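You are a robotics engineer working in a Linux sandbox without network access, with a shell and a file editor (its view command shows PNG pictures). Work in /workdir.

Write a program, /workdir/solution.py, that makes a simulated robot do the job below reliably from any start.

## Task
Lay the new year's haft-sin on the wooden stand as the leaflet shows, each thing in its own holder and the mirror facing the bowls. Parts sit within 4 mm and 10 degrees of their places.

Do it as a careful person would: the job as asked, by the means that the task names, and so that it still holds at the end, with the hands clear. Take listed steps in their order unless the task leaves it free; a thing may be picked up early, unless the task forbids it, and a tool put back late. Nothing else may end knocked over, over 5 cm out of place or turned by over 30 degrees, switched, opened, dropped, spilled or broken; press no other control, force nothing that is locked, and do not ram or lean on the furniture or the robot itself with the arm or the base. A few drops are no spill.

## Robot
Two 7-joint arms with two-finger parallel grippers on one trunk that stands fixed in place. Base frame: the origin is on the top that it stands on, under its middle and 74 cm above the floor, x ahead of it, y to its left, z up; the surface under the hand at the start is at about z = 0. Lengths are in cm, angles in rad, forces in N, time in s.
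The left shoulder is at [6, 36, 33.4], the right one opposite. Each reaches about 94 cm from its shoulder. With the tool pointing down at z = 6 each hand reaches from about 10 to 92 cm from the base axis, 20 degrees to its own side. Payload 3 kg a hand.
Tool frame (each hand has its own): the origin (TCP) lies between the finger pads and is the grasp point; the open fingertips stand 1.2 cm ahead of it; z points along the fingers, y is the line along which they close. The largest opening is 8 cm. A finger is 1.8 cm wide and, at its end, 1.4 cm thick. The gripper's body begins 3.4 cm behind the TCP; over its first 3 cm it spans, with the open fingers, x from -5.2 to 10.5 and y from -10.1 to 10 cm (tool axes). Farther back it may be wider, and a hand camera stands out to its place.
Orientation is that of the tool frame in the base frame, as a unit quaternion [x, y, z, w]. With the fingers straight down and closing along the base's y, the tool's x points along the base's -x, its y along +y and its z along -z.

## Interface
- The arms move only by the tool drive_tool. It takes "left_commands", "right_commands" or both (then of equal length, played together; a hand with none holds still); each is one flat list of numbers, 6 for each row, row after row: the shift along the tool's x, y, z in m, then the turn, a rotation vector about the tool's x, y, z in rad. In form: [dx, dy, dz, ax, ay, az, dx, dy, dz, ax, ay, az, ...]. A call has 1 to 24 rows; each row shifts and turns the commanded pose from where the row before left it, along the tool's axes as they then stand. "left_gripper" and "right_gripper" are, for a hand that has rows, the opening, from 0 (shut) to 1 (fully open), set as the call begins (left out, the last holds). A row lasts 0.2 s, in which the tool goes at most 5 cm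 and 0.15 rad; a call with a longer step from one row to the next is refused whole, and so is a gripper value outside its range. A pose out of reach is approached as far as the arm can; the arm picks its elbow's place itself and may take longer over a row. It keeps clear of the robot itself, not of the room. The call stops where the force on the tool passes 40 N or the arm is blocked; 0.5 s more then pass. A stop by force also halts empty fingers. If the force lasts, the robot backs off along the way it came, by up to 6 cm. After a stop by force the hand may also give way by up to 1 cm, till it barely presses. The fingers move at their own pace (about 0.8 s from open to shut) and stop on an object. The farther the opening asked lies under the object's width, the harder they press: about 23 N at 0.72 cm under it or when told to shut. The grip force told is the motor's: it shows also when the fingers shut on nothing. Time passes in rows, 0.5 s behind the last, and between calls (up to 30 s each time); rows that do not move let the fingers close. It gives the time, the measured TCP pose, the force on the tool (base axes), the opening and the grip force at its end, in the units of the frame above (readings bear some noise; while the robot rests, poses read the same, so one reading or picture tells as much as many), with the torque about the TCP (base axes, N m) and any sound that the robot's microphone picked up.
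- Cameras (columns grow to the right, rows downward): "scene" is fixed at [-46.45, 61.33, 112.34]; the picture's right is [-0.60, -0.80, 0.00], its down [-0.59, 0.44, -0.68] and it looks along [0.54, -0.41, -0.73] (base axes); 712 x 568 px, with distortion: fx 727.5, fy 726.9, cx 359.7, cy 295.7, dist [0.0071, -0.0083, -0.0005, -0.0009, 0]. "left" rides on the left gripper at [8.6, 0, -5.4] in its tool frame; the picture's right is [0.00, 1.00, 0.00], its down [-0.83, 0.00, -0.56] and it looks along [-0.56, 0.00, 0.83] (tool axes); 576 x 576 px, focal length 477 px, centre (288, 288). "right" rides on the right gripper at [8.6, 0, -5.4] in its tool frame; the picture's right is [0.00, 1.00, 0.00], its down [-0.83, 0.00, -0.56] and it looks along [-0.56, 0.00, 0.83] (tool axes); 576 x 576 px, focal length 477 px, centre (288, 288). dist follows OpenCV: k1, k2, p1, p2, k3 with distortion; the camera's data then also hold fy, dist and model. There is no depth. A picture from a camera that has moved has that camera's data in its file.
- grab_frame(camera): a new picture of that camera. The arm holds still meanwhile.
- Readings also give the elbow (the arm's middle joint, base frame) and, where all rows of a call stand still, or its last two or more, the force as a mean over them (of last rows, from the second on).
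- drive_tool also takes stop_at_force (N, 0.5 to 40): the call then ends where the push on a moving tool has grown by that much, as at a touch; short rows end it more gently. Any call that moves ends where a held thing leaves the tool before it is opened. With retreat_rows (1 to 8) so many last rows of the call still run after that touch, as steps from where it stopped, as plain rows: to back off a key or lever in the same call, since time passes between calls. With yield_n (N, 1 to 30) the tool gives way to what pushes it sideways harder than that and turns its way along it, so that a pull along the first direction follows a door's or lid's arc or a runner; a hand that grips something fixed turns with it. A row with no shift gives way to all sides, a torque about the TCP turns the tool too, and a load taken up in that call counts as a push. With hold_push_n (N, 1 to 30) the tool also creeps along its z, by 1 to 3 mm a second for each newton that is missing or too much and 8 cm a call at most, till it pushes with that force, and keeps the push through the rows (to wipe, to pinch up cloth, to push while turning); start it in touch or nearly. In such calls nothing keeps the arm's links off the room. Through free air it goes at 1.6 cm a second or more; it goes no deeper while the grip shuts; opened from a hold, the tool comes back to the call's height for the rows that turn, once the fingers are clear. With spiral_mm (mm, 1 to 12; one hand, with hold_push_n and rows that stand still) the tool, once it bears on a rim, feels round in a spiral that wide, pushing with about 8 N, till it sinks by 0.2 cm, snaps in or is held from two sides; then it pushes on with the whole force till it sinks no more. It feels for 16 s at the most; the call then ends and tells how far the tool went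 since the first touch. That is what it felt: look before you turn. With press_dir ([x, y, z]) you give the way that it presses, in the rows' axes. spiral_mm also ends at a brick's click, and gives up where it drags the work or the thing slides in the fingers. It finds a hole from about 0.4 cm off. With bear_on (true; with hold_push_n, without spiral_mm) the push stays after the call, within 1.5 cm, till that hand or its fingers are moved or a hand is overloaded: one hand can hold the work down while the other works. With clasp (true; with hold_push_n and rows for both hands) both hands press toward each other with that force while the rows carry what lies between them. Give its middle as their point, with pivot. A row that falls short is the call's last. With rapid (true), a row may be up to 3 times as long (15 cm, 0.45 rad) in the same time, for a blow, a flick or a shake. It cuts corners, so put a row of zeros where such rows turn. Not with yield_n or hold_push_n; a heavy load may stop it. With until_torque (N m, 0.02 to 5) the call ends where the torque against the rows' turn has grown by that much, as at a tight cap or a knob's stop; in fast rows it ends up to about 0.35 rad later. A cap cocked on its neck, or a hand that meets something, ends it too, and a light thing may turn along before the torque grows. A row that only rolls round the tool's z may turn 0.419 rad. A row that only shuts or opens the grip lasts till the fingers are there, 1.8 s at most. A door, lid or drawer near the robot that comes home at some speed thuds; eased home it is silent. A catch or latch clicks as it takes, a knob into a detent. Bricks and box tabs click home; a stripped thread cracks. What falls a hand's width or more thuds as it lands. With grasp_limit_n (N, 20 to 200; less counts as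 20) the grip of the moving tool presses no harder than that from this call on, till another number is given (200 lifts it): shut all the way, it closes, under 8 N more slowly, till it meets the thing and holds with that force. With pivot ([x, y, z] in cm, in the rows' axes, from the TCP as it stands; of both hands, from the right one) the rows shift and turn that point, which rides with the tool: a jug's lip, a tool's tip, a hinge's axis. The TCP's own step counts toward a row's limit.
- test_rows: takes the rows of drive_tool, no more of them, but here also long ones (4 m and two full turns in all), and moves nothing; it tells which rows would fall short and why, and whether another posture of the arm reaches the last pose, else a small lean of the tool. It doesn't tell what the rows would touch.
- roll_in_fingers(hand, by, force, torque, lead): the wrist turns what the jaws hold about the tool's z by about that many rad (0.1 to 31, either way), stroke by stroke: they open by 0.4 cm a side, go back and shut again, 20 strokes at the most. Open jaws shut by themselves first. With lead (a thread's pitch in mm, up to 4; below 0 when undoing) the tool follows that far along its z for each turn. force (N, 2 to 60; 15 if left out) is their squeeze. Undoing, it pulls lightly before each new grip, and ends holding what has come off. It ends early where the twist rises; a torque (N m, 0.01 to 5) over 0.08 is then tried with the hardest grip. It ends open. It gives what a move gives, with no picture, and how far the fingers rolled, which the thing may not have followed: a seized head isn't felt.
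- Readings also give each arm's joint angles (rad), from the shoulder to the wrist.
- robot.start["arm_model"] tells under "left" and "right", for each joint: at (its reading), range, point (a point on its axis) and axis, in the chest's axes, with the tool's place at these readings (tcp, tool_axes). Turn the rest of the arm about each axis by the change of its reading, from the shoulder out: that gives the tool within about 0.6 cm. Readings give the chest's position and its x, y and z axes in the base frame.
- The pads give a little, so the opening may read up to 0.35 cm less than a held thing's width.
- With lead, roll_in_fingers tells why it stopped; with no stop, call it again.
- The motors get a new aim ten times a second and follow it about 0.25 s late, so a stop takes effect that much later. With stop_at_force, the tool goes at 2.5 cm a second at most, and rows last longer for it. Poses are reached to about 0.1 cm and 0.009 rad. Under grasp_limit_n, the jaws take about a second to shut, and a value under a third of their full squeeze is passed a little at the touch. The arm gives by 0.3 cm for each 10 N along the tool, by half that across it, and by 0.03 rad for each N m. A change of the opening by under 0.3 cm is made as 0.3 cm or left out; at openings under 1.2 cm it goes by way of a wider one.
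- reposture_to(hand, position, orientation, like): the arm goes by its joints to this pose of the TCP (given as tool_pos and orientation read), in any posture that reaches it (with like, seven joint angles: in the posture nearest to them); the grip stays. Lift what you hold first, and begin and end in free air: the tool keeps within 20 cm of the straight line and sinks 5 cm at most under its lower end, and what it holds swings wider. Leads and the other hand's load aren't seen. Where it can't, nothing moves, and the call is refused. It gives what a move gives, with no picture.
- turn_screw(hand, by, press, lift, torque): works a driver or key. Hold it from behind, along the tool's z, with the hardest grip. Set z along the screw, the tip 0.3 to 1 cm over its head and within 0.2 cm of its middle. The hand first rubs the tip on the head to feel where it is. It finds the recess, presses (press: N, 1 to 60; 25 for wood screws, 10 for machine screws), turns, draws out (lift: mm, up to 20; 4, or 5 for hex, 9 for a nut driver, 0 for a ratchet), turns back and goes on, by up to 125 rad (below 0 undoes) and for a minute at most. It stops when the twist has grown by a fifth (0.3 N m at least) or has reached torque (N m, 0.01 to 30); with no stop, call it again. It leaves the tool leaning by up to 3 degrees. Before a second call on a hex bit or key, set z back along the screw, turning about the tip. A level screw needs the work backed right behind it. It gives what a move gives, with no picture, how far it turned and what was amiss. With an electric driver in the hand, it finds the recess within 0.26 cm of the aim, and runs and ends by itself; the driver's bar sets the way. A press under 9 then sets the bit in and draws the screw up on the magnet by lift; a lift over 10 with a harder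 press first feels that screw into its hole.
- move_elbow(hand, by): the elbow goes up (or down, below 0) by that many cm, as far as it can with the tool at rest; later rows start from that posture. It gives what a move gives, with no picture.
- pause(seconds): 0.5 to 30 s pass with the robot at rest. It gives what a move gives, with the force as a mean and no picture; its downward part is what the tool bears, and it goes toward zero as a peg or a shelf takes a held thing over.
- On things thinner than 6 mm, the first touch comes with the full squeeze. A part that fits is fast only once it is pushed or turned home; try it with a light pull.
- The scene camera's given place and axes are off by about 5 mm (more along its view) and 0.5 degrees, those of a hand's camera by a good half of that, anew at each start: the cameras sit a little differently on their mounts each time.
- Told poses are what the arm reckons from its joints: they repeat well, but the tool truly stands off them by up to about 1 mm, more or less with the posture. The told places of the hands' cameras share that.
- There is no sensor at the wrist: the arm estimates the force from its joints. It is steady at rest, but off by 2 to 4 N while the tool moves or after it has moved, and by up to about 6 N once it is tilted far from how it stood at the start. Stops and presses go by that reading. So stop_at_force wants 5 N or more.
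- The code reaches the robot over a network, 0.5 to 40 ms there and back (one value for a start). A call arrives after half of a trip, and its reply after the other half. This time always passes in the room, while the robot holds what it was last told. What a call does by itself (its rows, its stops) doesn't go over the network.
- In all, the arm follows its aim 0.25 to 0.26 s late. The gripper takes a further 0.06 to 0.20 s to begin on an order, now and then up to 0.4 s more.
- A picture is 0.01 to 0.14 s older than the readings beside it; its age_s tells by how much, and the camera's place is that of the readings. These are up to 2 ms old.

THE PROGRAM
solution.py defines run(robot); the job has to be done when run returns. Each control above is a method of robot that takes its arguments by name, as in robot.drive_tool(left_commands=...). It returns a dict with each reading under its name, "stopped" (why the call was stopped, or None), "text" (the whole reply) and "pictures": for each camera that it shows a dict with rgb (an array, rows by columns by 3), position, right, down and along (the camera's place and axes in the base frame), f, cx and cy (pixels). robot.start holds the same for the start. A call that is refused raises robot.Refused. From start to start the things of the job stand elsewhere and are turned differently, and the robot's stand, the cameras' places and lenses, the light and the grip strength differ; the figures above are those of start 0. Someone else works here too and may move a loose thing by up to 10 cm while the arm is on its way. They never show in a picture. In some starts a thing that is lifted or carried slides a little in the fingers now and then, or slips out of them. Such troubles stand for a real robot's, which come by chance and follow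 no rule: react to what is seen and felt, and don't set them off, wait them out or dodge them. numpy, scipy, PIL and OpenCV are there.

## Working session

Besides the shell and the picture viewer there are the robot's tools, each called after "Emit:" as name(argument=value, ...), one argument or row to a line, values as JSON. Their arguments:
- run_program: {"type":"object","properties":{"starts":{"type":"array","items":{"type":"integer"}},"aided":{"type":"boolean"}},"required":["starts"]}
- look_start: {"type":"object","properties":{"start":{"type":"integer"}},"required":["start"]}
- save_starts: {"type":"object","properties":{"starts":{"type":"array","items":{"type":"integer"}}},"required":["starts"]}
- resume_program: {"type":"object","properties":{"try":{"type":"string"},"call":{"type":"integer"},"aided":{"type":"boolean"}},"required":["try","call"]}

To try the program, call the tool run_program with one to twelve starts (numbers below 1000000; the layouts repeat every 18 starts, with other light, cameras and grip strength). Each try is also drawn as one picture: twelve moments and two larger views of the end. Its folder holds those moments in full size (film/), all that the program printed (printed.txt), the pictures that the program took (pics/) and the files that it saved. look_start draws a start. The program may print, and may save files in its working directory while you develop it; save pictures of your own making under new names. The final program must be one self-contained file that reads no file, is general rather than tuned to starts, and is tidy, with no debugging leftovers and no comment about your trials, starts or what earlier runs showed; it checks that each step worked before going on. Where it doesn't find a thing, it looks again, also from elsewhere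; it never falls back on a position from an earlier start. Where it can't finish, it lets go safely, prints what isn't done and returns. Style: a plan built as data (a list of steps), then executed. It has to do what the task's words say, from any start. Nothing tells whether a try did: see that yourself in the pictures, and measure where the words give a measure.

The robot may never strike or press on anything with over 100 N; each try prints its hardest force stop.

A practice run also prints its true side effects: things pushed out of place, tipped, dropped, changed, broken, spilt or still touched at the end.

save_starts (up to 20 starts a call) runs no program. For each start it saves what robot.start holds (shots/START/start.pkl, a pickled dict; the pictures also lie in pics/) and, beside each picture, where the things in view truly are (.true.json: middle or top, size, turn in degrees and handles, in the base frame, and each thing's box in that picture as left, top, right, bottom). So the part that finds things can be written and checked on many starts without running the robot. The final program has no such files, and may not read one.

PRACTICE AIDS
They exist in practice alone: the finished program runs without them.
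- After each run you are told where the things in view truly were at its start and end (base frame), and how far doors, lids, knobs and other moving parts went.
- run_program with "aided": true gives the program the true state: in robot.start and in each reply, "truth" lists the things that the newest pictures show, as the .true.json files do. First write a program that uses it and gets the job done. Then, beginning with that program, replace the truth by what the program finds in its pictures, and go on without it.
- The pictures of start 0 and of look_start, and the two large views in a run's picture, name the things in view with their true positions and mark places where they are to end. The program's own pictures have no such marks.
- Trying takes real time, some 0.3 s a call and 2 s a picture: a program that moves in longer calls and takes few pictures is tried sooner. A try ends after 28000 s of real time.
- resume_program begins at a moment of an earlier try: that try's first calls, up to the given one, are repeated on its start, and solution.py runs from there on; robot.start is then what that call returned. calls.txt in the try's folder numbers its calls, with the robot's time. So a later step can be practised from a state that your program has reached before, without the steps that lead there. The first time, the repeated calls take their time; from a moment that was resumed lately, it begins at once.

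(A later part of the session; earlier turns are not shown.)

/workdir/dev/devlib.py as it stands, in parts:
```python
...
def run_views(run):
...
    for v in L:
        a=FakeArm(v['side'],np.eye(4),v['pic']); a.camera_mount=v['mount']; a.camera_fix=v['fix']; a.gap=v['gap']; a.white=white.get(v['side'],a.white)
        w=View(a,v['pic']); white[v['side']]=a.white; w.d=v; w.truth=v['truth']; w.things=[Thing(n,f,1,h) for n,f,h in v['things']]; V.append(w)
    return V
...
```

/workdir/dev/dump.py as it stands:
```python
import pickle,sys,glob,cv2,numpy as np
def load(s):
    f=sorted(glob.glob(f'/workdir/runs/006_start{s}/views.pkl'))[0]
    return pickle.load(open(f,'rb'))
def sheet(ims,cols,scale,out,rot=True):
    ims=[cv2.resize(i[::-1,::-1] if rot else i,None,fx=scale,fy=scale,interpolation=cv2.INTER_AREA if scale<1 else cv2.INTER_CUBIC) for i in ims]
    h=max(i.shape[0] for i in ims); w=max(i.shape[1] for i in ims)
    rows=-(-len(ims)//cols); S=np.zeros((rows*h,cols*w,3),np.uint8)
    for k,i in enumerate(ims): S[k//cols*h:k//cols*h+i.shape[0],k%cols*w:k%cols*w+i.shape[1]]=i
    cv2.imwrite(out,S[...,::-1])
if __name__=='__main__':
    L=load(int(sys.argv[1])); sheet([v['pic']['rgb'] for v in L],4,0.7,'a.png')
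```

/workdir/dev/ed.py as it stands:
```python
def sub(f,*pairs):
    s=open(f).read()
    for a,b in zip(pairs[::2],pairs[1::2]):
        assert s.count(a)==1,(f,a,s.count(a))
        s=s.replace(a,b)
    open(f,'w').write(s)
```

```bash
cd /workdir && cat dev/tracer.py dev/sm.sh dev/t_park.py dev/t_why.py dev/devlib.py dev/build.sh dev/ed.py
```

```text
# dev-only tracing of hs.Job
import sys,pickle,traceback,time,numpy as np,cv2
sys.path.insert(0,'/workdir/dev')
import hs
from hs import *
from devlib import NAMES,vec
LOG=open('trace.txt','w'); VIEWS=[]; STATE={'truth':[],'n':0,'t':0,'job':None}
def say(*a): print(*a,file=LOG,flush=True)
class Spy:
    def __init__(s,r): s._r=r; s.start=r.start; s.Refused=r.Refused
    def __getattr__(s,n):
        f=getattr(s._r,n)
        def g(**k):
            STATE['n']+=1
            r=f(**k)
            if n=='grab_frame': STATE['truth']=r.get('truth') or []; STATE['pic']=r['pictures'][k['camera']]
            if n=='test_rows' and 'fall short' in r['text']: say('   test_rows:',r['text'][:200].replace('\n',' '))
            if r.get('time'): STATE['t']=r['time']
            if 'left the tool' in (r.get('stopped') or ''): say('   DROP at',r['left_tool_pos'] if 'left_commands' in k else r['right_tool_pos'])
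            elif r.get('stopped') and not k.get('stop_at_force')==TOUCH: say('   stopped',n,r['stopped'][:150])
            return r
        return g
def true_of(th):
    tr=[t for t in STATE['truth'] if NAMES.get(t['name'])==th.name]
    return min(tr,key=lambda t:np.linalg.norm(np.array(t['centre'])-th.middle)) if tr else None
def true_err(th):
    t=true_of(th)
    if not t: return ''
    return 'err %s truetilt %s'%(np.r_[th.middle[:2]-t['centre'][:2],moved(th.frame,th.kind.hull)[:,2].min()-t['foot_top_z'][0] if lies(th.frame) else th.place[2]-t['foot_top_z'][0]],t['tilt'])
def wrap(cls,name,before=None,after=None):
    f=getattr(cls,name)
    def g(*a,**k):
        if before: before(*a,**k)
        r=f(*a,**k)
        if after: after(r,*a,**k)
        return r
    setattr(cls,name,g)
def keep(v,arm):
    v.n=len(VIEWS); VIEWS.append(dict(side=arm.side,pic=STATE['pic'],gap=arm.gap,mount=arm.camera_mount,fix=arm.camera_fix.copy(),truth=STATE['truth'],fits=[],things=[(t.name,t.frame.copy(),t.holder) for t in STATE['job'].things],tool=arm.tool,call=STATE['n']))
wrap(hs,'picture',after=keep)
wrap(Scene,'__init__',before=lambda job,r:STATE.update(job=job))
def meas(r,views,thing,things,spread,pivot=None):
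    names=[sys._getframe(i).f_code.co_name for i in (2,3,4)]
    caller=next(n for n in names if n not in('remeasured','<genexpr>','<listcomp>','g'))
    if caller in('sightings','refresh'): return
    for w in views: VIEWS[w.n]['fits'].append((caller,r.name,thing.frame.copy(),camera_frame(VIEWS[w.n]['pic'])@np.linalg.inv(w.told)@r.frame))
    P=thing.frame if pivot is None else pivot
    d=vec(np.linalg.inv(P)@r.frame@np.linalg.inv(thing.frame)@P)
    if r.name=='stand':
        if names[1]=='sight_in_hand' or caller!='stand_shift': say(f'   v{views[0].n} stand a{r.agreed:.2f} {d[:3]}')
    else: say(f'   v{[v.n for v in views]} {caller} {r.name} q{r.quality:.2f} a{r.agreed:.2f} change {d} tilt {tilt(r.frame)/DEG:.1f}',true_err(r))
wrap(hs,'measured',after=meas)
wrap(Scene,'survey',after=lambda r,job:say('survey t',STATE['t'],'views',len(VIEWS),[(t.name,round(t.quality,2)) for t in job.things if t.quality<.7],'missing',job.missing(KINDS),vec(job.named('stand').frame),*[vec(a.camera_fix) for a in job.arms]))
wrap(Job,'attempt',before=lambda job,n,h:say('LAY',n,h,'t',STATE['t'],'call',STATE['n']))
wrap(Job,'inspect',before=lambda job:say('LAY inspect t',STATE['t'],'call',STATE['n']))
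wrap(Scene,'search',before=lambda job,*a:say('  SEARCH',a,job.last_seen.get(a[0])),after=lambda r,job,n:say('  FOUND',job.things[-1].middle,'tilt',round(tilt(job.things[-1].frame)/DEG),true_err(job.things[-1])))
wrap(Scene,'travel',after=lambda r,job,arm,q:r or say('   NO TRAVEL',arm.side,arm.joints,q))
wrap(Job,'line_up',after=lambda r,job,th,g:say('  route',r and (r.arm.side,r.carry[0]/[1,1,1,DEG,DEG],r.carry[-1]/[1,1,1,DEG,DEG],round(r.cost,1))))
wrap(Job,'pick',after=lambda r,job,route,th:say('  held',vec(r)[:3],'gap',route.arm.gap))
def drove(r,arm,path,**k):
    if k.get('stop_at_force')==TOUCH: say('   touch miss',arm.tool[:3,3]-path[-1][:3,3]-UP,'gap',arm.gap,bool(r))
wrap(Job,'watch',after=lambda r,job,arm,th:say('  watch',r,job.other(arm).tool[:3,3]))
def sat(r,job,th,goal,views,spread):
    if views: say('  sits',r,'off',th.middle-moved(goal,th.kind.middle[None])[0])
wrap(Job,'sits',after=sat)
wrap(Job,'make_way',before=lambda *a:say('  MAKE WAY'))
wrap(Arm,'drive',after=drove)
oi=Trouble.__init__
def ti(s,*a):
    if 'does not sit' not in a[0]: say('  TROUBLE',*a,'t',STATE.get('t'),'call',STATE['n'])
    oi(s,*a)
Trouble.__init__=ti
def verdict():
    """true errors of the things against their holders, from the newest truths"""
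    last={}
    for v in VIEWS:
        for t in v['truth']:
            n=NAMES.get(t['name'])
            if n=='candle': n+='L' if t['centre'][1]>STATE['job'].named('stand').place[1] else 'R'
            last[n]=t
    if 'stand' not in last: return
    S=true_stand=pose((*last['stand']['centre'][:2],0),(0,0,(last['stand']['yaw']+90)*DEG)); out=[]; ok=True
    for st in PLAN:
        n=st['thing']+({'left socket':'L','right socket':'R'}.get(st['holder'],'')); h=HOLDERS[st['holder']]
        if n not in last: out.append(n+' unseen'); ok=False; continue
        t=last[n]; e=np.r_[np.array(t['centre'][:2])-moved(S,np.array([[h.x,h.y,0]]))[0,:2],t['foot_top_z'][0]-1.8]
        if np.linalg.norm(e)>.21 or t['tilt']>3: out.append(f"{n} {e} tilt {t['tilt']}")
        ok&=np.linalg.norm(e)<.4 and t['tilt']<10
    say('VERDICT','ok' if ok else 'BAD',last['stand']['centre'],*out)
def run(robot,main=None):
    t0=time.process_time()
    try: (main or hs.run)(Spy(robot))
    except Exception: say(traceback.format_exc()[-900:]); print(traceback.format_exc()[-150:])
    try: verdict()
    except Exception: say(traceback.format_exc()[-300:])
    say('END t',STATE.get('t'),'cpu',round(time.process_time()-t0),'views',len(VIEWS)); pickle.dump(VIEWS,open('views.pkl','wb'))
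#!/bin/bash
# short summary of traces: sm.sh 013
for d in /workdir/runs/$1_*; do echo "== $(basename $d) $(tail -1 $d/trace.txt | cut -c1-50) touches $(grep -c 'touch miss' $d/trace.txt) $(grep VERDICT $d/trace.txt | cut -c1-300)"; grep -E "^LAY|TROUBLE|DROP|SEARCH|FOUND|MAKE|sits False|watch False|Error|test_rows|stopped|NO TRAVEL" $d/trace.txt | awk '/^LAY/{l=$0;next}{if(l!=""){print l;l=""};print}' | cut -c1-${2:-130} | head -${3:-25}; done
from t_plan import *
from multiprocessing import Pool
def go(a):
    s,parked=a
    arms,things=setup(s); stand=[t for t in things if t.name=='stand'][0]; out=[]; cs=[]
    if parked:
        for arm in arms: arm.parked=np.array(parked)
    for step in PLAN:
        c=[t for t in things if t.name==step['thing'] and not t.holder]
        if not c: continue
        h=HOLDERS[step['holder']]; goal=stand.frame@pose((h.x,h.y,STAND_TOP)); th=min(c,key=lambda t:np.linalg.norm(t.place-goal[:3,3]))
        rs=plan_routes(arms,th,goal,things)
        if rs: cs.append(rs[0].cost)
        else:
            t0=time.time(); d=next(detours(arms,th,goal,things),None)
            out.append(f'{s}:{th.name[:4]}({th.place[0]:.0f},{th.place[1]:.0f})'+(f'>{"" if d[0] is th else d[0].name[:4]}({d[1][0,3]:.0f},{d[1][1,3]:.0f})' if d else '**FAIL')+f'{time.time()-t0:.0f}s')
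            if d: d[0].frame=d[1]
        th.frame=goal; th.holder=step['holder']
    return out,cs
if __name__=='__main__':
  for parked in eval(sys.argv[1]):
    t0=time.time()
    with Pool(2) as p: R=p.map(go,[(s,parked) for s in (eval(sys.argv[2]) if len(sys.argv)>2 else range(18))],1)
    print(parked,'%.0fs'%(time.time()-t0),'mean cost %.2f'%np.mean(sum([r[1] for r in R],[])),*sum([r[0] for r in R],[]),flush=True)
from t_plan import *
def state(s,name):
    arms,things=setup(s); stand=[t for t in things if t.name=='stand'][0]
    for step in PLAN:
        c=[t for t in things if t.name==step['thing'] and not t.holder]
        if not c: continue
        h=HOLDERS[step['holder']]; goal=stand.frame@pose((h.x,h.y,STAND_TOP)); th=min(c,key=lambda t:np.linalg.norm(t.place-goal[:3,3]))
        if th.name==name: return arms,things,th,goal
        th.frame=goal; th.holder=step['holder']
def why(s,name,leans):
    arms,things,th,goal=state(s,name)
    low=[TABLE]+[x for o in things if o is not th for x in o.solids()]; standing=WALL+MAST+low; k=th.kind
    print('==',s,name,th.place,goal[:3,3])
    for lean in leans:
        yaws=np.arange(-180,180,6); tools=np.array([grasp_pose(th.frame,k,y*DEG,lean*DEG) for y in yaws])
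        room=np.min([clearance(moved(backed(tools,by),hand_points(k.width+PLAY)),standing) for by in np.linspace(0,ENTRY,4)],0)
        u=np.flatnonzero(room>HAND_ROOM); line=f'{lean}: hand {len(u)} '
        for arm,idle in zip(arms,arms[::-1]):
            if not len(u): continue
            i,q=arm.chain.postures(tools[u])
            if not len(q): line+=f'[{arm.side[0]} -] '; continue
            sol=MAST+idle.chain.solids(PARKED),WALL,low
            own,w=arm.chain.room(q,*sol); up,ok=arm.chain.follow(q,way_out(tools[u][i])); o2,w2=arm.chain.room(up,*sol)
            lc=np.minimum(own+2,w); lu=np.where(ok,np.minimum(o2+2,w2).min(1),-9)
            b=np.argmax(lc); c=np.argmax(np.minimum(lc,lu))
            line+=f'[{arm.side[0]} ik {len(q)} best own {own[b]:.1f} w {w[b]:.1f}@{yaws[u][i[b]]} (up {lu[b]:.1f}) with up {min(lc[c],lu[c]):.1f}@{yaws[u][i[c]]}] '
        print(line)
if __name__=='__main__':
    for a in sys.argv[1:]:
        s,n=a.split(':'); why(int(s),n,(48,36,24,12,0,-12,-24,-36,-48,-60,-70))
import pickle,sys,glob,cv2,numpy as np,time
sys.path.insert(0,'/workdir/dev')
import hs
from hs import *
from dump import load,sheet
np.set_printoptions(precision=2,suppress=True,linewidth=170)
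NAMES={'sumac bowl':'sumac','samanu bowl':'samanu','coin bowl':'coins','oleaster bowl':'oleaster','vinegar bowl':'vinegar','garlic bowl':'garlic','wheatgrass bowl':'wheatgrass','small apple':'apple','brass mirror':'mirror','red taper candle':'candle','blue wooden egg':'blue egg','yellow wooden egg':'yellow egg','leaflet':'leaflet','candle holder':'rack','egg rest':'egg rest','wooden stand':'stand'}
class FakeArm:
    def __init__(s,side,tool,pic):
        s.side=side; s.gap=8.0; s.camera_fix=np.eye(4); s.camera_mount=np.linalg.inv(tool)@camera_frame(pic); s.white=np.full(3,5.2,"f4")
def views_of(s):
    L=load(s); arms={}; V=[]
    for v in L:
        if v['side'] not in arms: arms[v['side']]=FakeArm(v['side'],v['tool'],v['pic'])
        w=View(arms[v['side']],v['pic']); w.tag=v['tag']; w.truth=v['truth']; V.append(w)
    T=[]
    for v in L:
        for x in v['truth']:
            if not any(x['name']==t['name'] and np.allclose(x['centre'],t['centre'],atol=.5) for t in T): T.append(x)
    return arms,V,pickle.load(open("/workdir/dev/lay.pkl","rb"))[s%18]
def draw(v,items,scale=1,crop=None,mask=None):
    im=v.rgb.astype("u1")
    if mask is not None: im[mask<.5]//=2
    im=cv2.resize(im,None,fx=scale,fy=scale,interpolation=cv2.INTER_CUBIC); allp=[]
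    for frame,shapes in items:
        p,n=v.contours(frame,shapes) if isinstance(shapes,Kind) else v.outline(frame,shapes,3); uv=(v.project(moved(frame,p))+.5)*scale-.5; allp.append(uv)
        for u in uv:
            if abs(u).max()<5000: cv2.circle(im,(int(round(u[0])),int(round(u[1]))),0 if scale<2 else 1,(255,0,255),-1)
    if crop:
        uv=np.vstack(allp); c=(uv.min(0)+uv.max(0))/2
        im=cv2.getRectSubPix(im,(crop,crop),(float(int(c[0])),float(int(c[1]))))
    return im
def vec(F): return np.r_[F[:3,3],Rotation.from_matrix(F[:3,:3]).as_rotvec()/DEG]
def true_frame(t):
    n=NAMES[t['name']]; F=pose((t['centre'][0],t['centre'][1],t['foot_top_z'][0]),(0,0,(t['yaw']+90)*DEG if not KINDS[n].round else 0))
    if n=='leaflet': F=F@pose((-9.65,0,0))
    return F
def calibrated(s):
    FX=pickle.load(open('/workdir/dev/fx.pkl','rb')); arms,V,T=views_of(s)
    for side in arms: arms[side].camera_fix=FX[s,side]
    return arms,V,pickle.load(open("/workdir/dev/lay.pkl","rb"))[s%18]
def old_views(run):
    B=pickle.load(open(f'/workdir/runs/{run}_start12/log.pkl','rb')); fx=np.load('/workdir/dev/ba1.npy'); out=[]
    for b in B:
        if b['cam']=='scene': out.append(None); continue
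        st=b['st']; side=b['cam']; tool=pose(st[side+'_tool_pos'],Rotation.from_quat(st[side+'_orientation']).as_rotvec())
        a=FakeArm(side,tool,b['pic']); f=fx[:6] if side=='right' else fx[6:12]; a.camera_fix=pose(f[:3],f[3:]); a.gap=st[side+'_finger_gap']
        out.append(View(a,b['pic']))
    return out
def run_views(run):
    L=pickle.load(open(sorted(glob.glob(f'/workdir/runs/{run}*/views.pkl'),key=len)[0],'rb')); V=[]; white={}
    for v in L:
        a=FakeArm(v['side'],np.eye(4),v['pic']); a.camera_mount=v['mount']; a.camera_fix=v['fix']; a.gap=v['gap']; a.white=white.get(v['side'],a.white)
        w=View(a,v['pic']); white[v['side']]=a.white; w.d=v; w.truth=v['truth']; w.things=[Thing(n,f,1,h) for n,f,h in v['things']]; V.append(w)
    return V
def show_fits(V,idx,cols=3,scale=1,out='a.png',only=None,pick=slice(None)):
    sheet([draw(V[i],[(f[3],KINDS[f[1]]) for f in V[i].d['fits'] if only is None or f[1]==only][pick],scale) for i in idx],cols,1,out)
#!/bin/bash
cd /workdir/dev; cat p[0-9]_*.py > hs.py
def sub(f,*pairs):
    s=open(f).read()
    for a,b in zip(pairs[::2],pairs[1::2]):
        assert s.count(a)==1,(f,a,s.count(a))
        s=s.replace(a,b)
    open(f,'w').write(s)
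```

```bash
cd /workdir/dev && export OMP_NUM_THREADS=1 OPENBLAS_NUM_THREADS=1 && python -c "
from ed import sub
sub('p1_shapes.py','leans: tuple = (0, -12, -24, -36, -48, 24) ','leans: tuple = (0, -12, -24, -36, -48, -60, 24, 36) ')
" && ./build.sh && cat t_plan.py && timeout 560 python t_park.py "[None]"
```

```text
from devlib import *
LAY=pickle.load(open('lay.pkl','rb'))
class R: pass
def setup(s):
    r=R(); r.start=pickle.load(open(f'/workdir/shots/{s}/start.pkl','rb')); rd=dict(r.start)
    arms=[Arm(r,rd,x) for x in('left','right')]; things=[Thing(NAMES[t['name']],true_frame(t)) for t in LAY[s]]
    if not any(t.name=='stand' for t in things): things.append(Thing('stand',pose((33.2,0,0))))
    if not any(t.name=='leaflet' for t in things): things.append(Thing('leaflet',pose((55.5,[t for t in things if t.name=='stand'][0].place[1]-32,0))))
    return arms,things
if __name__=='__main__':
  for s in map(int,sys.argv[1:]):
    arms,things=setup(s); stand=[t for t in things if t.name=='stand'][0]; out=[]; t0=time.time()
    for step in PLAN:
        c=[t for t in things if t.name==step['thing'] and not t.holder]
        if not c: continue
        h=HOLDERS[step['holder']]; goal=stand.frame@pose((h.x,h.y,STAND_TOP)); th=min(c,key=lambda t:np.linalg.norm(t.place-goal[:3,3]))
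        rs=plan_routes(arms,th,goal,things)
        if rs: r=rs[0]; out.append(f'{th.name[:3]} {r.arm.side[0]}{r.carry[0,4]/DEG:.0f} h{r.carry[0,2]:.0f} c{r.cost:.0f}')
        else: out.append(f'**{th.name} {th.place[:2]}')
        th.frame=goal; th.holder=step['holder']
    print(s,'%.0fs'%(time.time()-t0),' | '.join(out),flush=True)
None 382s mean cost 6.99 1:coin(15,-51)>(57,0)6s 2:garl(6,-23)>(57,9)5s 9:yell(3,-22)>vine(12,-18)163s 11:coin(23,-48)>(30,12)5s 13:olea(25,36)>(57,15)7s 15:coin(17,-46)>(12,15)14s
```

Emit:
run_program(
  starts=[3,4],
  aided=true,
)

```text
start 3: the program ran to its end; ended at 773 s after 486 calls; force stops 0; side effects: none; picture: runs/021_start3/film.png
truly, at the start (base frame, cm): sumac bowl middle [19.3, -23.6, 2.3], turned -63.0 degrees; samanu bowl middle [55.6, 26.2, 2.0], turned 176.0 degrees; coin bowl middle [13.4, 3.5, 2.0], turned -150.0 degrees; oleaster bowl middle [43.3, 71.7, 2.4], turned 78.0 degrees; vinegar bowl middle [16.2, 17.2, 1.8], turned 44.0 degrees; garlic bowl middle [41.7, -24.0, 2.9], turned 132.0 degrees; wheatgrass bowl middle [67.7, 48.0, 4.4], turned -144.0 degrees; brass mirror middle [42.3, 52.5, 9.1], turned -105.0 degrees; red taper candle middle [41.0, 59.6, 6.3], turned -105.0 degrees; blue wooden egg middle [23.1, -6.9, 2.7], turned -33.0 degrees; red taper candle middle [37.7, 47.0, 6.3], turned -105.0 degrees; yellow wooden egg middle [49.0, -8.6, 2.7], turned 70.0 degrees; candle holder middle [40.5, 53.0, 1.4], turned -105.0 degrees; leaflet middle [65.1, -8.1, 13.3], turned -86.0 degrees; egg rest middle [43.0, -11.5, 1.0], turned -90.0 degrees; wooden stand middle [33.2, 20.0, 2.1], turned -90.0 degrees
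truly, at the end (base frame, cm): sumac bowl middle [27.6, 36.0, 4.1], turned -19.0 degrees; samanu bowl middle [26.9, 27.9, 3.8], turned -140.0 degrees; coin bowl middle [26.4, 20.0, 3.8], turned 98.0 degrees; oleaster bowl middle [26.8, 12.1, 4.2], turned 135.0 degrees; vinegar bowl middle [27.5, 4.0, 3.6], turned 100.0 degrees; garlic bowl middle [34.5, 28.6, 4.7], turned -137.0 degrees; wheatgrass bowl middle [34.3, 20.0, 6.2], turned -63.0 degrees; small apple middle [34.5, 11.6, 4.4], turned 72.0 degrees; brass mirror middle [41.2, 20.0, 10.1], turned -90.0 degrees; red taper candle middle [40.8, 8.5, 7.3], turned 174.0 degrees; blue wooden egg middle [35.0, 36.5, 4.5], turned 43.0 degrees; red taper candle middle [40.8, 31.5, 7.3], turned -128.0 degrees; yellow wooden egg middle [34.9, 3.4, 4.5], turned 95.0 degrees

start 4: the program ran to its end; ended at 940 s after 592 calls; force stops 0; side effects: none; picture: runs/021_start4/film.png
truly, at the start (base frame, cm): sumac bowl middle [29.5, -18.7, 2.3], turned -83.0 degrees; samanu bowl middle [26.2, 43.5, 2.0], turned 97.0 degrees; coin bowl middle [8.7, -18.2, 2.0], turned 58.0 degrees; oleaster bowl middle [12.8, 13.2, 2.4], turned -57.0 degrees; vinegar bowl middle [42.3, -36.9, 1.8], turned 118.0 degrees; garlic bowl middle [30.6, -31.2, 2.9], turned -15.0 degrees; wheatgrass bowl middle [58.2, 27.9, 4.4], turned 138.0 degrees; small apple middle [41.0, 62.2, 2.6], turned -171.0 degrees; brass mirror middle [43.5, 43.4, 9.1], turned -84.0 degrees; red taper candle middle [39.8, 49.6, 6.3], turned -84.0 degrees; blue wooden egg middle [54.1, 2.1, 2.7], turned -15.0 degrees; red taper candle middle [41.1, 36.7, 6.3], turned -84.0 degrees; yellow wooden egg middle [17.4, -11.5, 2.7], turned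 -145.0 degrees; candle holder middle [41.7, 43.3, 1.4], turned -84.0 degrees; wooden stand middle [33.2, 10.0, 2.1], turned -90.0 degrees; egg rest middle [43.0, -21.5, 1.0], turned -90.0 degrees
truly, at the end (base frame, cm): sumac bowl middle [27.6, 26.0, 4.1], turned -142.0 degrees; samanu bowl middle [26.8, 18.1, 3.8], turned 41.0 degrees; coin bowl middle [26.4, 10.1, 3.8], turned -91.0 degrees; oleaster bowl middle [26.8, 1.9, 4.2], turned -17.0 degrees; vinegar bowl middle [27.6, -6.0, 3.6], turned -158.0 degrees; garlic bowl middle [34.5, 18.5, 4.7], turned 137.0 degrees; wheatgrass bowl middle [34.2, 10.0, 6.2], turned 77.0 degrees; small apple middle [34.7, 1.7, 4.4], turned -79.0 degrees; brass mirror middle [41.2, 10.0, 10.1], turned -90.0 degrees; red taper candle middle [40.8, -1.5, 7.3], turned -153.0 degrees; blue wooden egg middle [35.1, 26.5, 4.6], turned 5.0 degrees; red taper candle middle [40.8, 21.5, 7.3], turned -108.0 degrees; yellow wooden egg middle [34.9, -6.5, 4.5], turned -133.0 degrees
```

```bash
cd /workdir && dev/sm.sh 021 150 40; cat runs/021_start3/trace.txt | cut -c1-190 | head -70
```

```text
== 021_start3 END t 772.9 cpu 67 views 80 touches 14 VERDICT ok [33.2, 20.0, 2.1]
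== 021_start4 END t 939.6 cpu 77 views 105 touches 15 VERDICT ok [33.2, 10.0, 2.1] apple [0.2 0.2 0. ] tilt 0
LAY inspect t 746.5 call 474
  sits False off [ 0.57 -0.1  -0.01]
LAY mirror slot t 807.0 call 510
  sits False off [ 0.61  0.01 -0.06]
survey t 100.0 views 15 [('apple', np.float64(0.7)), ('wheatgrass', np.float64(0.6))] missing [] [33.3  20.02  0.    0.    0.    0.05] [ 0.01  0.11 -0.15 -0.08  0.17 -0.11] [-0.07 -0.12 -0.1
LAY mirror slot t 100.0 call 74
  route ('left', array([ 42.21,  52.71,  20.2 , 254.76,   0.  ]), array([ 41.3 ,  20.03,  20.2 , 270.05,   0.  ]), np.float64(4.5))
   v[16] pick mirror q1.00 a0.84 change [ 0.06 -0.09 -0.    0.   -0.16  0.36] tilt 0.0 err [-0.09 -0.03 -0.  ] truetilt 0
  held [-0.05 -0.   14.25] gap 0.8
  watch True [56.22 11.42 40.63]
   v17 stand a0.86 [-0.02  0.1  -0.04]
   v18 stand a0.98 [-0.05  0.01  0.01]
   v[17, 18] sight_in_hand mirror q1.00 a0.82 change [-0.2  -0.02 -0.07  0.26  0.1   0.06] tilt 0.0 err [ 0.07  0.13 -0.12] truetilt 0
   v[17, 18] sight_in_hand mirror q1.00 a0.84 change [-0.24 -0.02 -0.1   0.25 -0.08 -0.08] tilt 0.0 err [ 0.06  0.15 -0.14] truetilt 0
   touch miss [ 0.04 -0.   -0.03] gap 0.8 True
   v[19] sits mirror q0.81 a0.73 change [-0.03  0.06  0.   -0.5  -0.42 -0.  ] tilt 0.7 err [0.07 0.09 0.  ] truetilt 0
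  sits True off [-0.03  0.06 -0.  ]
LAY candle left socket t 150.7 call 104
  route ('left', array([ 37.58,  47.1 ,  14.  , -20.  ,   0.  ]), array([ 40.89,  31.53,  14.  , -44.  ,   0.  ]), np.float64(4.8))
   v[21] pick candle q1.00 a0.75 change [ 0.05 -0.09 -0.   -0.13 -0.27  0.  ] tilt 0.2 err [-0.06  0.07 -0.  ] truetilt 0
  held [ 0.12 -0.    7.98] gap 1.78
   v22 stand a0.79 [-0.06  0.05 -0.02]
   v[22] sight_in_hand candle q1.00 a0.97 change [ 0.05 -0.01  0.04 -0.08 -0.36 -0.  ] tilt 0.0 err [-0.01  0.03  0.09] truetilt 1
   touch miss [ 0.02 -0.06  0.08] gap 1.78 True
   v[23] sits candle q1.00 a0.81 change [-0.1   0.04  0.    0.87  0.63 -0.  ] tilt 1.1 err [-0.01  0.07  0.  ] truetilt 0
  sits True off [-0.1   0.04  0.  ]
LAY candle right socket t 181.5 call 129
  route ('left', array([41.11, 59.71, 14.84, 40.  ,  0.  ]), array([ 40.91,   8.53,  14.84, -40.  ,   0.  ]), np.float64(3.0))
   v[25] pick candle q1.00 a0.78 change [-0.09 -0.12  0.   -0.39  0.42  0.  ] tilt 1.1 err [ 0.05  0.08 -0.  ] truetilt 0
  held [-0.09  0.    7.96] gap 1.76
   v26 stand a0.89 [-0.05  0.04  0.02]
   v[26] sight_in_hand candle q1.00 a1.00 change [ 0.04  0.    0.06 -0.1   1.52  0.  ] tilt 1.4 err [0.08 0.08 0.11] truetilt 1
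   touch miss [ 0.06 -0.04  0.03] gap 1.76 True
   v[27] sits candle q1.00 a0.77 change [-0.06  0.1   0.    0.65  0.72 -0.  ] tilt 1.0 err [0.05 0.13 0.  ] truetilt 0
  sits True off [-0.06  0.1   0.  ]
LAY wheatgrass back middle ring t 214.4 call 154
  route ('left', array([ 67.85,  48.51,  21.29, 140.  , -58.  ]), array([  33.97,   19.75,   21.29, -140.  ,  -58.  ]), np.float64(6.9))
   v[29] pick wheatgrass q0.98 a0.72 change [ 0.04 -0.03  0.    0.    0.    0.  ] tilt 0.0 err [-0.07  0.26  0.  ] truetilt 0
  held [-2.67  0.    2.22] gap 5.42
   v30 stand a0.85 [-0.09  0.02 -0.05]
   v[30] sight_in_hand wheatgrass q0.00 a0.00 change [ 0. -0.  0. -0.  0.  0.] tilt 0.0 err [-0.04  0.11  0.07] truetilt 1
   touch miss [ 0.04 -0.02  0.05] gap 5.42 True
   v[31] sits wheatgrass q1.00 a0.78 change [ 0.13  0.06  0.   -0.3   0.69  0.  ] tilt 0.8 err [0.13 0.09 0.  ] truetilt 0
  sits True off [0.13 0.06 0.  ]
LAY apple back right ring t 258.8 call 181
  route ('left', array([ 14.62,  47.53,  18.52,  40.  , -60.  ]), array([  34.61,   11.52,   18.52, -140.  ,  -60.  ]), np.float64(14.9))
   v[33] pick apple q1.00 a0.72 change [ 0.05 -0.01  0.    0.    0.    0.  ] tilt 0.0 err [-0.04  0.    0.  ] truetilt 0
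  held [-2.47  0.    1.45] gap 5.36
   v34 stand a0.82 [-0.14  0.01  0.05]
   v[34] sight_in_hand apple q0.79 a0.97 change [ 0.16  0.04 -0.16  0.   -0.    0.  ] tilt 0.0 err [ 0.01  0.15 -0.14] truetilt 0
   touch miss [ 0.07  0.07 -0.21] gap 5.34 True
   v[35] sits apple q1.00 a0.73 change [ 0.09  0.17  0.    0.47  0.19 -0.  ] tilt 0.5 err [0.2 0.1 0. ] truetilt 0
  sits True off [0.09 0.17 0.  ]
LAY garlic back left ring t 303.4 call 207
  route ('right', array([ 41.89, -24.01,  16.82, 172.  ,   0.  ]), array([ 34.59,  28.52,  16.82, 264.  ,   0.  ]), np.float64(8.1))
   v[37] pick garlic q0.88 a0.69 change [0.02 0.06 0.   0.   0.   0.  ] tilt 0.0 err [-0.   0.1  0. ] truetilt 0
  held [-0.    0.    3.37] gap 5.44
   v38 stand a0.78 [-0.03  0.05  0.01]
   v[38] sight_in_hand garlic q0.62 a0.48 change [ 0.09  0.01  0.   -0.09 -1.04  0.  ] tilt 1.1 err [-0.03 -0.12 -0.01] truetilt 0
   touch miss [-0.06 -0.07  0.6 ] gap 5.44 True
  watch True [47.85 42.07 28.91]
   v39 stand a0.81 [-0.04  0.04 -0.01]
   v40 stand a0.81 [ 0.03  0.19 -0.02]
   v[39, 40] sight_in_hand garlic q0.72 a0.56 change [-0.06 -0.01  0.16  0.12 -1.35 -0.  ] tilt 0.5 err [-0.01 -0.04  0.2 ] truetilt 1
   v[39, 40] sight_in_hand garlic q0.68 a0.52 change [-0.18 -0.01  0.32  0.1  -2.48 -0.  ] tilt 1.4 err [-0.    0.07  0.37] truetilt 1
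   touch miss [0.04 0.06 0.68] gap 5.44 True
   v[41] sits garlic q0.95 a0.76 change [-0.02 -0.03  0.   -1.63  0.32 -0.  ] tilt 1.7 err [ 0.08 -0.1   0.  ] truetilt 0
  sits True off [-0.02 -0.03  0.  ]
LAY yellow egg right cup t 365.1 call 247
  route ('right', array([48.98, -8.5 ,  9.62, 20.  ,  0.  ]), array([35.12,  3.52,  9.62, 44.  ,  0.  ]), np.float64(3.0))
   v[43] pick yellow egg q1.00 a0.92 change [0.03 0.04 0.   0.   0.   0.  ] tilt 0.0 err [0.08 0.01 0.  ] truetilt 0
  held [0.06 0.   3.08] gap 4.1
   v44 stand a0.91 [ 0.02 -0.02 -0.  ]
   v[44] sight_in_hand yellow egg q1.00 a0.84 change [ 0.03 -0.    0.03  0.15 -0.07  0.  ] tilt 0.5 err [0.09 0.   0.02] truetilt 0
```

View /workdir/runs/021_start3/film.png

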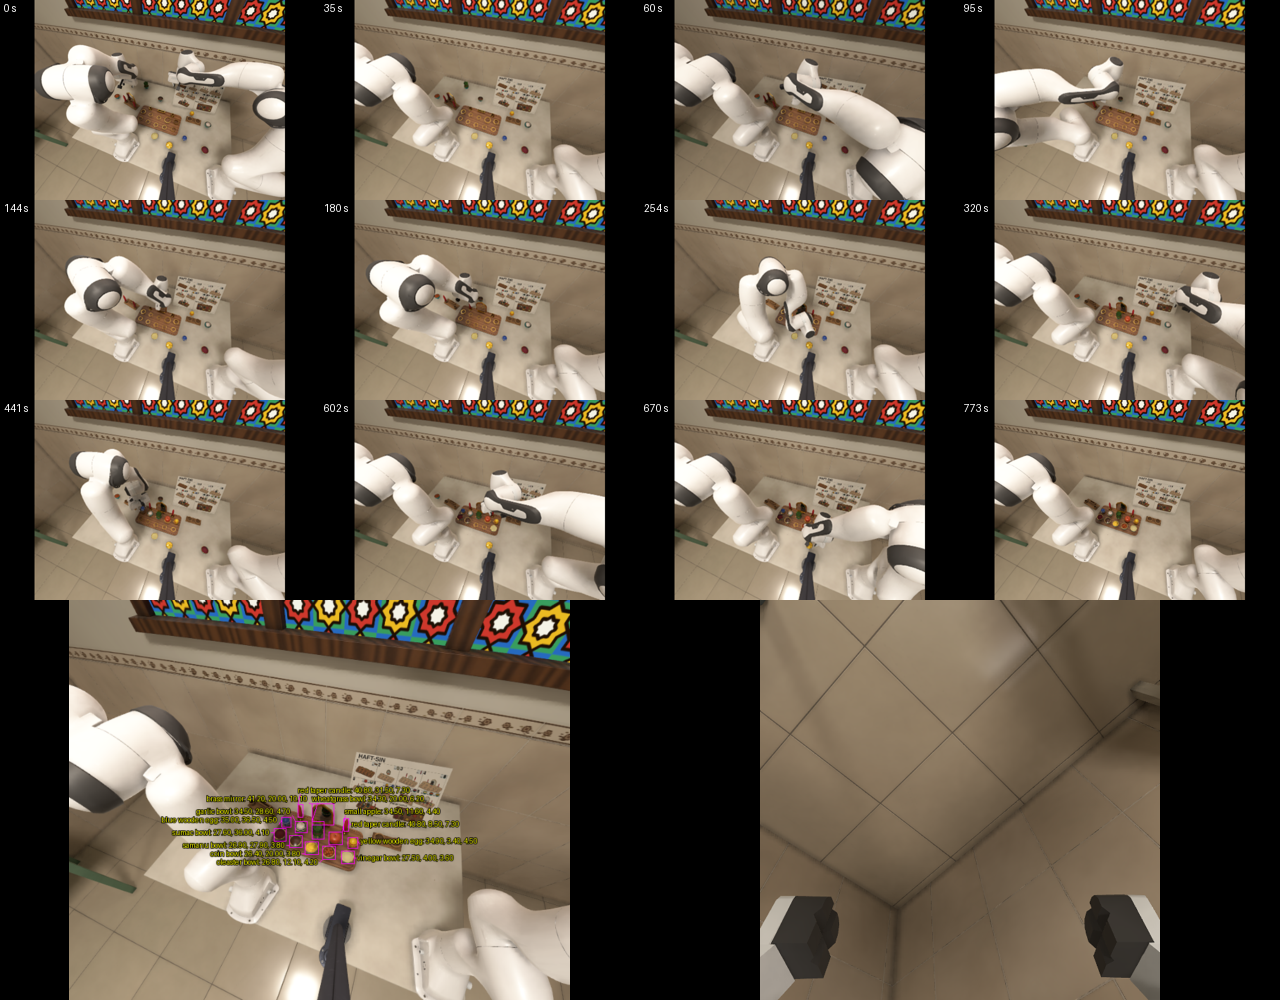

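```bash
cd /workdir; sed -n '/LAY inspect/,$p' runs/021_start4/trace.txt | cut -c1-190 | head -70; sed -n '/LAY inspect/,$p' runs/021_start3/trace.txt | grep -v '^  sits' | cut -c1-190
```

```text
LAY inspect t 746.5 call 474
   v77 stand a0.73 [-0.04  0.02  0.  ]
   v77 stand a0.63 [ 0.03 -0.02  0.  ]
   v[77, 78, 79, 80] sits mirror q0.44 a0.46 change [ 0.15  0.   -0.    0.2  -0.    0.  ] tilt 0.2 err [-0.3   0.07  0.  ] truetilt 4
  sits True off [0.15 0.   0.  ]
   v[81, 82, 83] sits mirror q0.81 a0.58 change [ 0.41 -0.11 -0.01 -0.09  4.06 -0.  ] tilt 4.1 err [ 0.11 -0.04  0.02] truetilt 4
  sits False off [ 0.57 -0.1  -0.01]
   v[77, 78, 79, 80] sits vinegar q0.93 a0.65 change [ 0.07 -0.07  0.   -0.13 -0.04  0.  ] tilt 0.1 err [ 0.12 -0.12  0.  ] truetilt 0
  sits True off [ 0.07 -0.07  0.  ]
   v[77, 78, 79, 80] sits wheatgrass q1.00 a0.65 change [ 0.08 -0.04  0.   -0.45  2.05 -0.  ] tilt 2.1 err [ 0.22 -0.08  0.  ] truetilt 0
  sits True off [ 0.08 -0.04  0.  ]
   v[77, 78, 79, 80] sits yellow egg q1.00 a0.79 change [-0.13 -0.07  0.   -0.06  0.28  0.  ] tilt 0.3 err [ 0.12 -0.11  0.  ] truetilt 0
  sits True off [-0.13 -0.07  0.  ]
   v[77, 78, 79, 80] sits samanu q0.92 a0.65 change [ 0.01  0.06  0.   -0.08 -1.39  0.  ] tilt 1.4 err [ 0.15 -0.08  0.  ] truetilt 0
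  sits True off [0.01 0.06 0.  ]
   v[77, 78, 79, 80] sits candle q0.73 a0.51 change [-0.01  0.03  0.   -0.45 -0.11  0.  ] tilt 0.5 err [ 0.12 -0.01  0.  ] truetilt 0
  sits True off [-0.01  0.03  0.  ]
   v[84, 85, 86] sits candle q0.84 a0.59 change [ 0.06  0.05  0.02  0.07 -0.74  0.  ] tilt 0.9 err [0.18 0.04 0.02] truetilt 0
  sits True off [0.04 0.08 0.02]
   v[77, 78, 79, 80] sits sumac q1.00 a0.72 change [ 0.04  0.03  0.   -0.98  0.08  0.  ] tilt 1.0 err [ 0.08 -0.01  0.  ] truetilt 0
  sits True off [0.04 0.03 0.  ]
   v[77, 78, 79, 80] sits candle q0.89 a0.62 change [ 0.07  0.07  0.    0.02 -0.56  0.  ] tilt 0.6 err [0.22 0.03 0.  ] truetilt 0
  sits True off [0.07 0.07 0.  ]
   v[77, 78, 79, 80] sits blue egg q0.97 a0.68 change [ 0.11 -0.    0.   -0.28 -0.43  0.  ] tilt 0.5 err [ 0.14 -0.04  0.1 ] truetilt 1
  sits True off [ 0.11 -0.    0.  ]
   v[77, 78, 79, 80] sits garlic q0.83 a0.58 change [-0.07 -0.04 -0.   -1.95  1.38  0.  ] tilt 2.4 err [ 0.07 -0.08  0.  ] truetilt 0
  sits True off [-0.07 -0.04  0.  ]
   v[77, 78, 79, 80] sits apple q0.92 a0.64 change [0.21 0.12 0.   0.23 0.   0.  ] tilt 0.2 err [ 0.16 -0.12  0.  ] truetilt 0
  sits True off [0.21 0.12 0.  ]
   v[77, 78, 79, 80] sits oleaster q0.88 a0.62 change [ 0.02 -0.05  0.    1.3  -1.13  0.  ] tilt 1.7 err [0.17 0.   0.  ] truetilt 0
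  sits True off [ 0.02 -0.05  0.  ]
   v[77, 78, 79, 80] sits coins q0.88 a0.61 change [ 0.07  0.09 -0.    1.56 -2.09  0.  ] tilt 2.6 err [ 0.22 -0.06  0.  ] truetilt 0
  sits True off [ 0.07  0.09 -0.  ]
LAY mirror slot t 807.0 call 510
   v[87, 88, 89] sits mirror q0.76 a0.60 change [ 0.61  0.01 -0.06 -0.08  3.87 -0.  ] tilt 3.9 err [ 0.15  0.08 -0.04] truetilt 4
  sits False off [ 0.61  0.01 -0.06]
  route ('right', array([41.39,  9.96, 20.2 , 90.04,  0.  ]), array([41.35,  9.97, 20.2 , 90.04,  0.  ]), np.float64(3.0))
   v[91] pick mirror q0.49 a0.56 change [-0.05 -0.01  0.    0.    0.09  0.6 ] tilt 4.4 err [-0.04  0.01 -0.02] truetilt 4
  held [ 0.13  0.   14.18] gap 0.84
  watch True [56.27 18.55 40.69]
   v92 stand a0.85 [ 0.02 -0.01  0.03]
   v93 stand a0.95 [ 0.07  0.07 -0.01]
   v[92, 93] sight_in_hand mirror q1.00 a0.71 change [-0.    0.02 -0.02  0.28 -0.2   0.56] tilt 0.9 err [-0.03 -0.09 -0.01] truetilt 0
   v[92, 93] sight_in_hand mirror q1.00 a0.74 change [ 0.28  0.06 -0.22  0.64  1.13  0.96] tilt 1.6 err [-0.1   0.06 -0.2 ] truetilt 0
   touch miss [ 0.01 -0.04 -0.05] gap 0.8 True
   v[94] sits mirror q0.77 a0.80 change [ 0.03  0.05  0.   -1.    0.23  0.  ] tilt 1.0 err [0.18 0.01 0.  ] truetilt 0
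  sits True off [0.03 0.05 0.  ]
   v[95, 96, 97] sits mirror q0.98 a0.68 change [ 0.08 -0.04 -0.02  0.77 -0.97  0.  ] tilt 0.8 err [ 0.25 -0.03 -0.02] truetilt 0
  sits True off [ 0.1   0.01 -0.02]
LAY inspect t 894.3 call 566
   v98 stand a0.46 [-0.06  0.42  0.  ]
   v98 stand a0.41 [-0.07  0.42  0.  ]
   v[98, 99, 100, 101] sits mirror q0.97 a0.68 change [ 0.    0.03  0.    0.   -0.35  0.  ] tilt 0.4 err [ 0.15 -0.    0.  ] truetilt 0
  sits True off [ 0.    0.03 -0.  ]
   v[98, 99, 100, 101] sits vinegar q1.00 a0.78 change [ 0.06 -0.06  0.    0.39  0.69  0.  ] tilt 0.8 err [ 0.11 -0.11  0.  ] truetilt 0
  sits True off [ 0.06 -0.06  0.  ]
   v[98, 99, 100, 101] sits wheatgrass q1.00 a0.66 change [ 0.08 -0.04  0.   -0.52  2.17  0.  ] tilt 2.2 err [ 0.23 -0.07  0.  ] truetilt 0
  sits True off [ 0.08 -0.04  0.  ]
   v[98, 99, 100, 101] sits yellow egg q1.00 a0.74 change [-0.16 -0.07  0.    0.19  0.42 -0.  ] tilt 0.5 err [ 0.1  -0.11  0.  ] truetilt 0
  sits True off [-0.16 -0.07  0.  ]
   v[98, 99, 100, 101] sits samanu q0.87 a0.61 change [ 0.    0.06  0.   -0.22 -1.13  0.  ] tilt 1.2 err [ 0.14 -0.09  0.  ] truetilt 0
  sits True off [0.   0.06 0.  ]
   v[98, 99, 100, 101] sits candle q0.79 a0.56 change [-0.04  0.   -0.   -0.21 -0.35  0.  ] tilt 0.4 err [ 0.1  -0.03  0.  ] truetilt 0
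  sits True off [-0.04  0.    0.  ]
   v[102, 103, 104] sits candle q0.85 a0.59 change [ 0.08  0.05 -0.   -0.06 -0.49  0.  ] tilt 0.9 err [ 0.18  0.02 -0.  ] truetilt 0
  sits True off [ 0.04  0.05 -0.  ]
   v[98, 99, 100, 101] sits sumac q1.00 a0.70 change [ 0.02  0.03  0.   -1.06  0.59 -0.  ] tilt 1.2 err [ 0.06 -0.01  0.  ] truetilt 0
  sits True off [0.02 0.03 0.  ]
   v[98, 100, 101] sits candle q0.81 a0.56 change [-0.01  0.    0.    0.11 -0.21 -0.  ] tilt 0.2 err [ 0.15 -0.03  0.  ] truetilt 0
  sits True off [-0.01  0.    0.  ]
LAY inspect t 698.1 call 444
   v70 stand a0.73 [0.04 0.03 0.  ]
   v70 stand a0.72 [0.01 0.01 0.  ]
   v[70, 71, 72, 73] sits mirror q0.63 a0.70 change [-0.04 -0.05  0.   -0.24 -0.41 -0.  ] tilt 0.5 err [ 0.06 -0.02  0.  ] truetilt 0
   v[74, 75, 76] sits mirror q1.00 a0.74 change [ 0.01  0.02  0.13  0.54 -0.33  0.  ] tilt 0.8 err [0.07 0.   0.13] truetilt 0
   v[70, 71, 72, 73] sits sumac q1.00 a0.75 change [ 0.05  0.04  0.   -1.24 -1.05 -0.  ] tilt 1.6 err [0.03 0.05 0.  ] truetilt 0
   v[70, 71, 72, 73] sits vinegar q1.00 a0.71 change [-0.06 -0.07  0.    0.29  1.12 -0.  ] tilt 1.2 err [ 0.05 -0.05  0.  ] truetilt 0
   v[70, 71, 72, 73] sits garlic q0.82 a0.57 change [0.   0.05 0.   0.48 0.83 0.  ] tilt 1.0 err [ 0.1  -0.03  0.  ] truetilt 0
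   v[70, 71, 72, 73] sits yellow egg q1.00 a0.73 change [-0.03 -0.13  0.    0.53  0.16  0.  ] tilt 0.6 err [ 0.18 -0.01  0.  ] truetilt 0
   v[70, 71, 72, 73] sits blue egg q0.87 a0.61 change [ 0.   -0.01  0.   -0.23 -0.57 -0.  ] tilt 0.6 err [0.09 0.01 0.  ] truetilt 0
   v[70, 71, 72, 73] sits coins q0.92 a0.65 change [ 0.01  0.05  0.    0.1  -1.78  0.  ] tilt 1.8 err [0.11 0.06 0.  ] truetilt 0
   v[70, 71, 72, 73] sits candle q0.81 a0.57 change [-0.05 -0.06  0.    0.54 -0.57 -0.  ] tilt 0.8 err [ 0.04 -0.03  0.  ] truetilt 0
   v[70, 71, 72, 73] sits oleaster q0.95 a0.66 change [-0.03  0.09  0.   -1.18 -1.54  0.  ] tilt 1.9 err [0.07 0.01 0.  ] truetilt 0
   v[70, 72, 73] sits candle q0.83 a0.58 change [-0.03  0.    0.   -0.18 -0.13 -0.  ] tilt 0.2 err [0.08 0.03 0.  ] truetilt 0
   v[70, 71, 72, 73] sits samanu q0.95 a0.67 change [ 0.15 -0.03  0.    2.32 -2.25  0.  ] tilt 3.2 err [0.14 0.09 0.  ] truetilt 0
   v[70, 71, 72, 73] sits apple q0.79 a0.55 change [-0.06  0.07  0.    0.4  -0.12  0.  ] tilt 0.4 err [ 0.04 -0.01  0.  ] truetilt 0
   v[77, 78, 79] sits apple q0.93 a0.65 change [ 0.05  0.01  0.01 -0.15  5.91  0.  ] tilt 5.8 err [0.09 0.   0.03] truetilt 0
   v[70, 71, 72, 73] sits wheatgrass q1.00 a0.56 change [ 0.07  0.03  0.    0.52  0.   -0.  ] tilt 0.5 err [0.07 0.05 0.  ] truetilt 0
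VERDICT ok [33.2, 20.0, 2.1]
END t 772.9 cpu 67 views 80
```

```bash
cd /workdir/dev && export OMP_NUM_THREADS=1 OPENBLAS_NUM_THREADS=1 && python -c "
from devlib import *
V=run_views('021_start4')
last=None
for i,v in enumerate(V):
    m=[t for t in v.truth if t['name']=='brass mirror']
    if m:
        k=(tuple(m[0]['centre']),m[0]['tilt'])
        if k!=last: print(i,v.d['call'],k)
        last=k
show_fits(V,[98,99,100,101],2,1,only='stand',pick=slice(0,1))
"; grep -E "^LAY|route" ../runs/021_start4/trace.txt | cut -c1-150 | head -30
```

```text
0 10 ((43.5, 43.4, 9.1), 0)
18 95 ((41.2, 10.1, 14.4), 0)
20 106 ((41.2, 10.0, 10.1), 0)
43 254 ((41.8, 10.0, 10.1), 4)
45 264 ((41.8, 9.9, 10.1), 4)
92 541 ((41.4, 10.0, 14.4), 0)
94 551 ((41.2, 10.0, 10.1), 0)
LAY mirror slot t 100.2 call 76
  route ('left', array([ 43.58,  43.57,  26.3 , 276.01,   0.  ]), array([ 41.35,   9.97,  26.3 , 270.04,   0.  ]), np.float64(5.1))
LAY candle left socket t 150.5 call 106
  route ('left', array([ 41.17,  36.7 ,  14.  , -20.  ,   0.  ]), array([ 40.94,  21.47,  14.  , -44.  ,   0.  ]), np.float64(3.9))
LAY candle right socket t 181.4 call 131
  route ('left', array([ 39.91,  49.68,  24.13, -60.  ,   0.  ]), array([  40.96,   -1.53,   24.13, -128.  ,    0.  ]), np.float64(5.2))
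LAY wheatgrass back middle ring t 242.5 call 171
  route ('left', array([ 58.62,  27.49,  19.97, -80.  , -58.  ]), array([  34.02,    9.69,   19.97, -140.  ,  -58.  ]), np.float64(6.1))
LAY apple back right ring t 287.5 call 197
  route ('left', array([ 41.13,  62.15,  17.79, 120.  , -24.  ]), array([  34.65,    1.46,   17.79, -148.  ,  -24.  ]), np.float64(8.4))
LAY garlic back left ring t 337.3 call 225
  route ('right', array([ 30.7 , -31.29,  15.84,   0.  , -24.  ]), array([ 34.64,  18.46,  15.84, 148.  , -24.  ]), np.float64(9.0))
LAY yellow egg right cup t 400.8 call 264
  route ('left', array([ 17.63, -11.56,   9.85, -20.  , -12.  ]), array([ 35.25,  -6.55,   9.85,  -8.  , -12.  ]), np.float64(4.7))
LAY blue egg left cup t 446.6 call 293
  route ('right', array([ 54.24,   2.02,  17.49, 144.  , -12.  ]), array([ 35.04,  26.49,  17.49, 164.  , -12.  ]), np.float64(7.2))
LAY samanu second front ring t 495.8 call 322
  route ('left', array([ 26.25,  43.62,   9.4 ,  20.  , -24.  ]), array([ 26.94,  17.96,   9.4 , -36.  , -24.  ]), np.float64(23.1))
LAY sumac first front ring t 541.6 call 350
  route ('right', array([ 29.76, -18.83,  11.  ,  20.  , -24.  ]), array([ 27.64,  25.96,  11.  , -40.  , -24.  ]), np.float64(6.6))
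LAY vinegar fifth front ring t 590.4 call 379
  route ('left', array([ 42.48, -37.07,  11.37, 136.  , -12.  ]), array([ 27.66,  -6.04,  11.37, 220.  , -12.  ]), np.float64(4.3))
LAY oleaster fourth front ring t 661.7 call 422
  route ('right', array([ 13.07,  13.04,   9.4 ,   0.  , -24.  ]), array([ 26.95,   1.96,   9.4 ,  40.  , -24.  ]), np.float64(5.6))
LAY coins third front ring t 693.2 call 445
  route ('left', array([  8.85, -18.22,  11.77,  20.  , -36.  ]), array([  26.55,    9.96,   11.77, -128.  ,  -36.  ]), np.float64(9.4))
LAY inspect t 746.5 call 474
LAY mirror slot t 807.0 call 510
  route ('right', array([41.39,  9.96, 20.2 , 90.04,  0.  ]), array([41.35,  9.97, 20.2 , 90.04,  0.  ]), np.float64(3.0))
LAY inspect t 894.3 call 566
```

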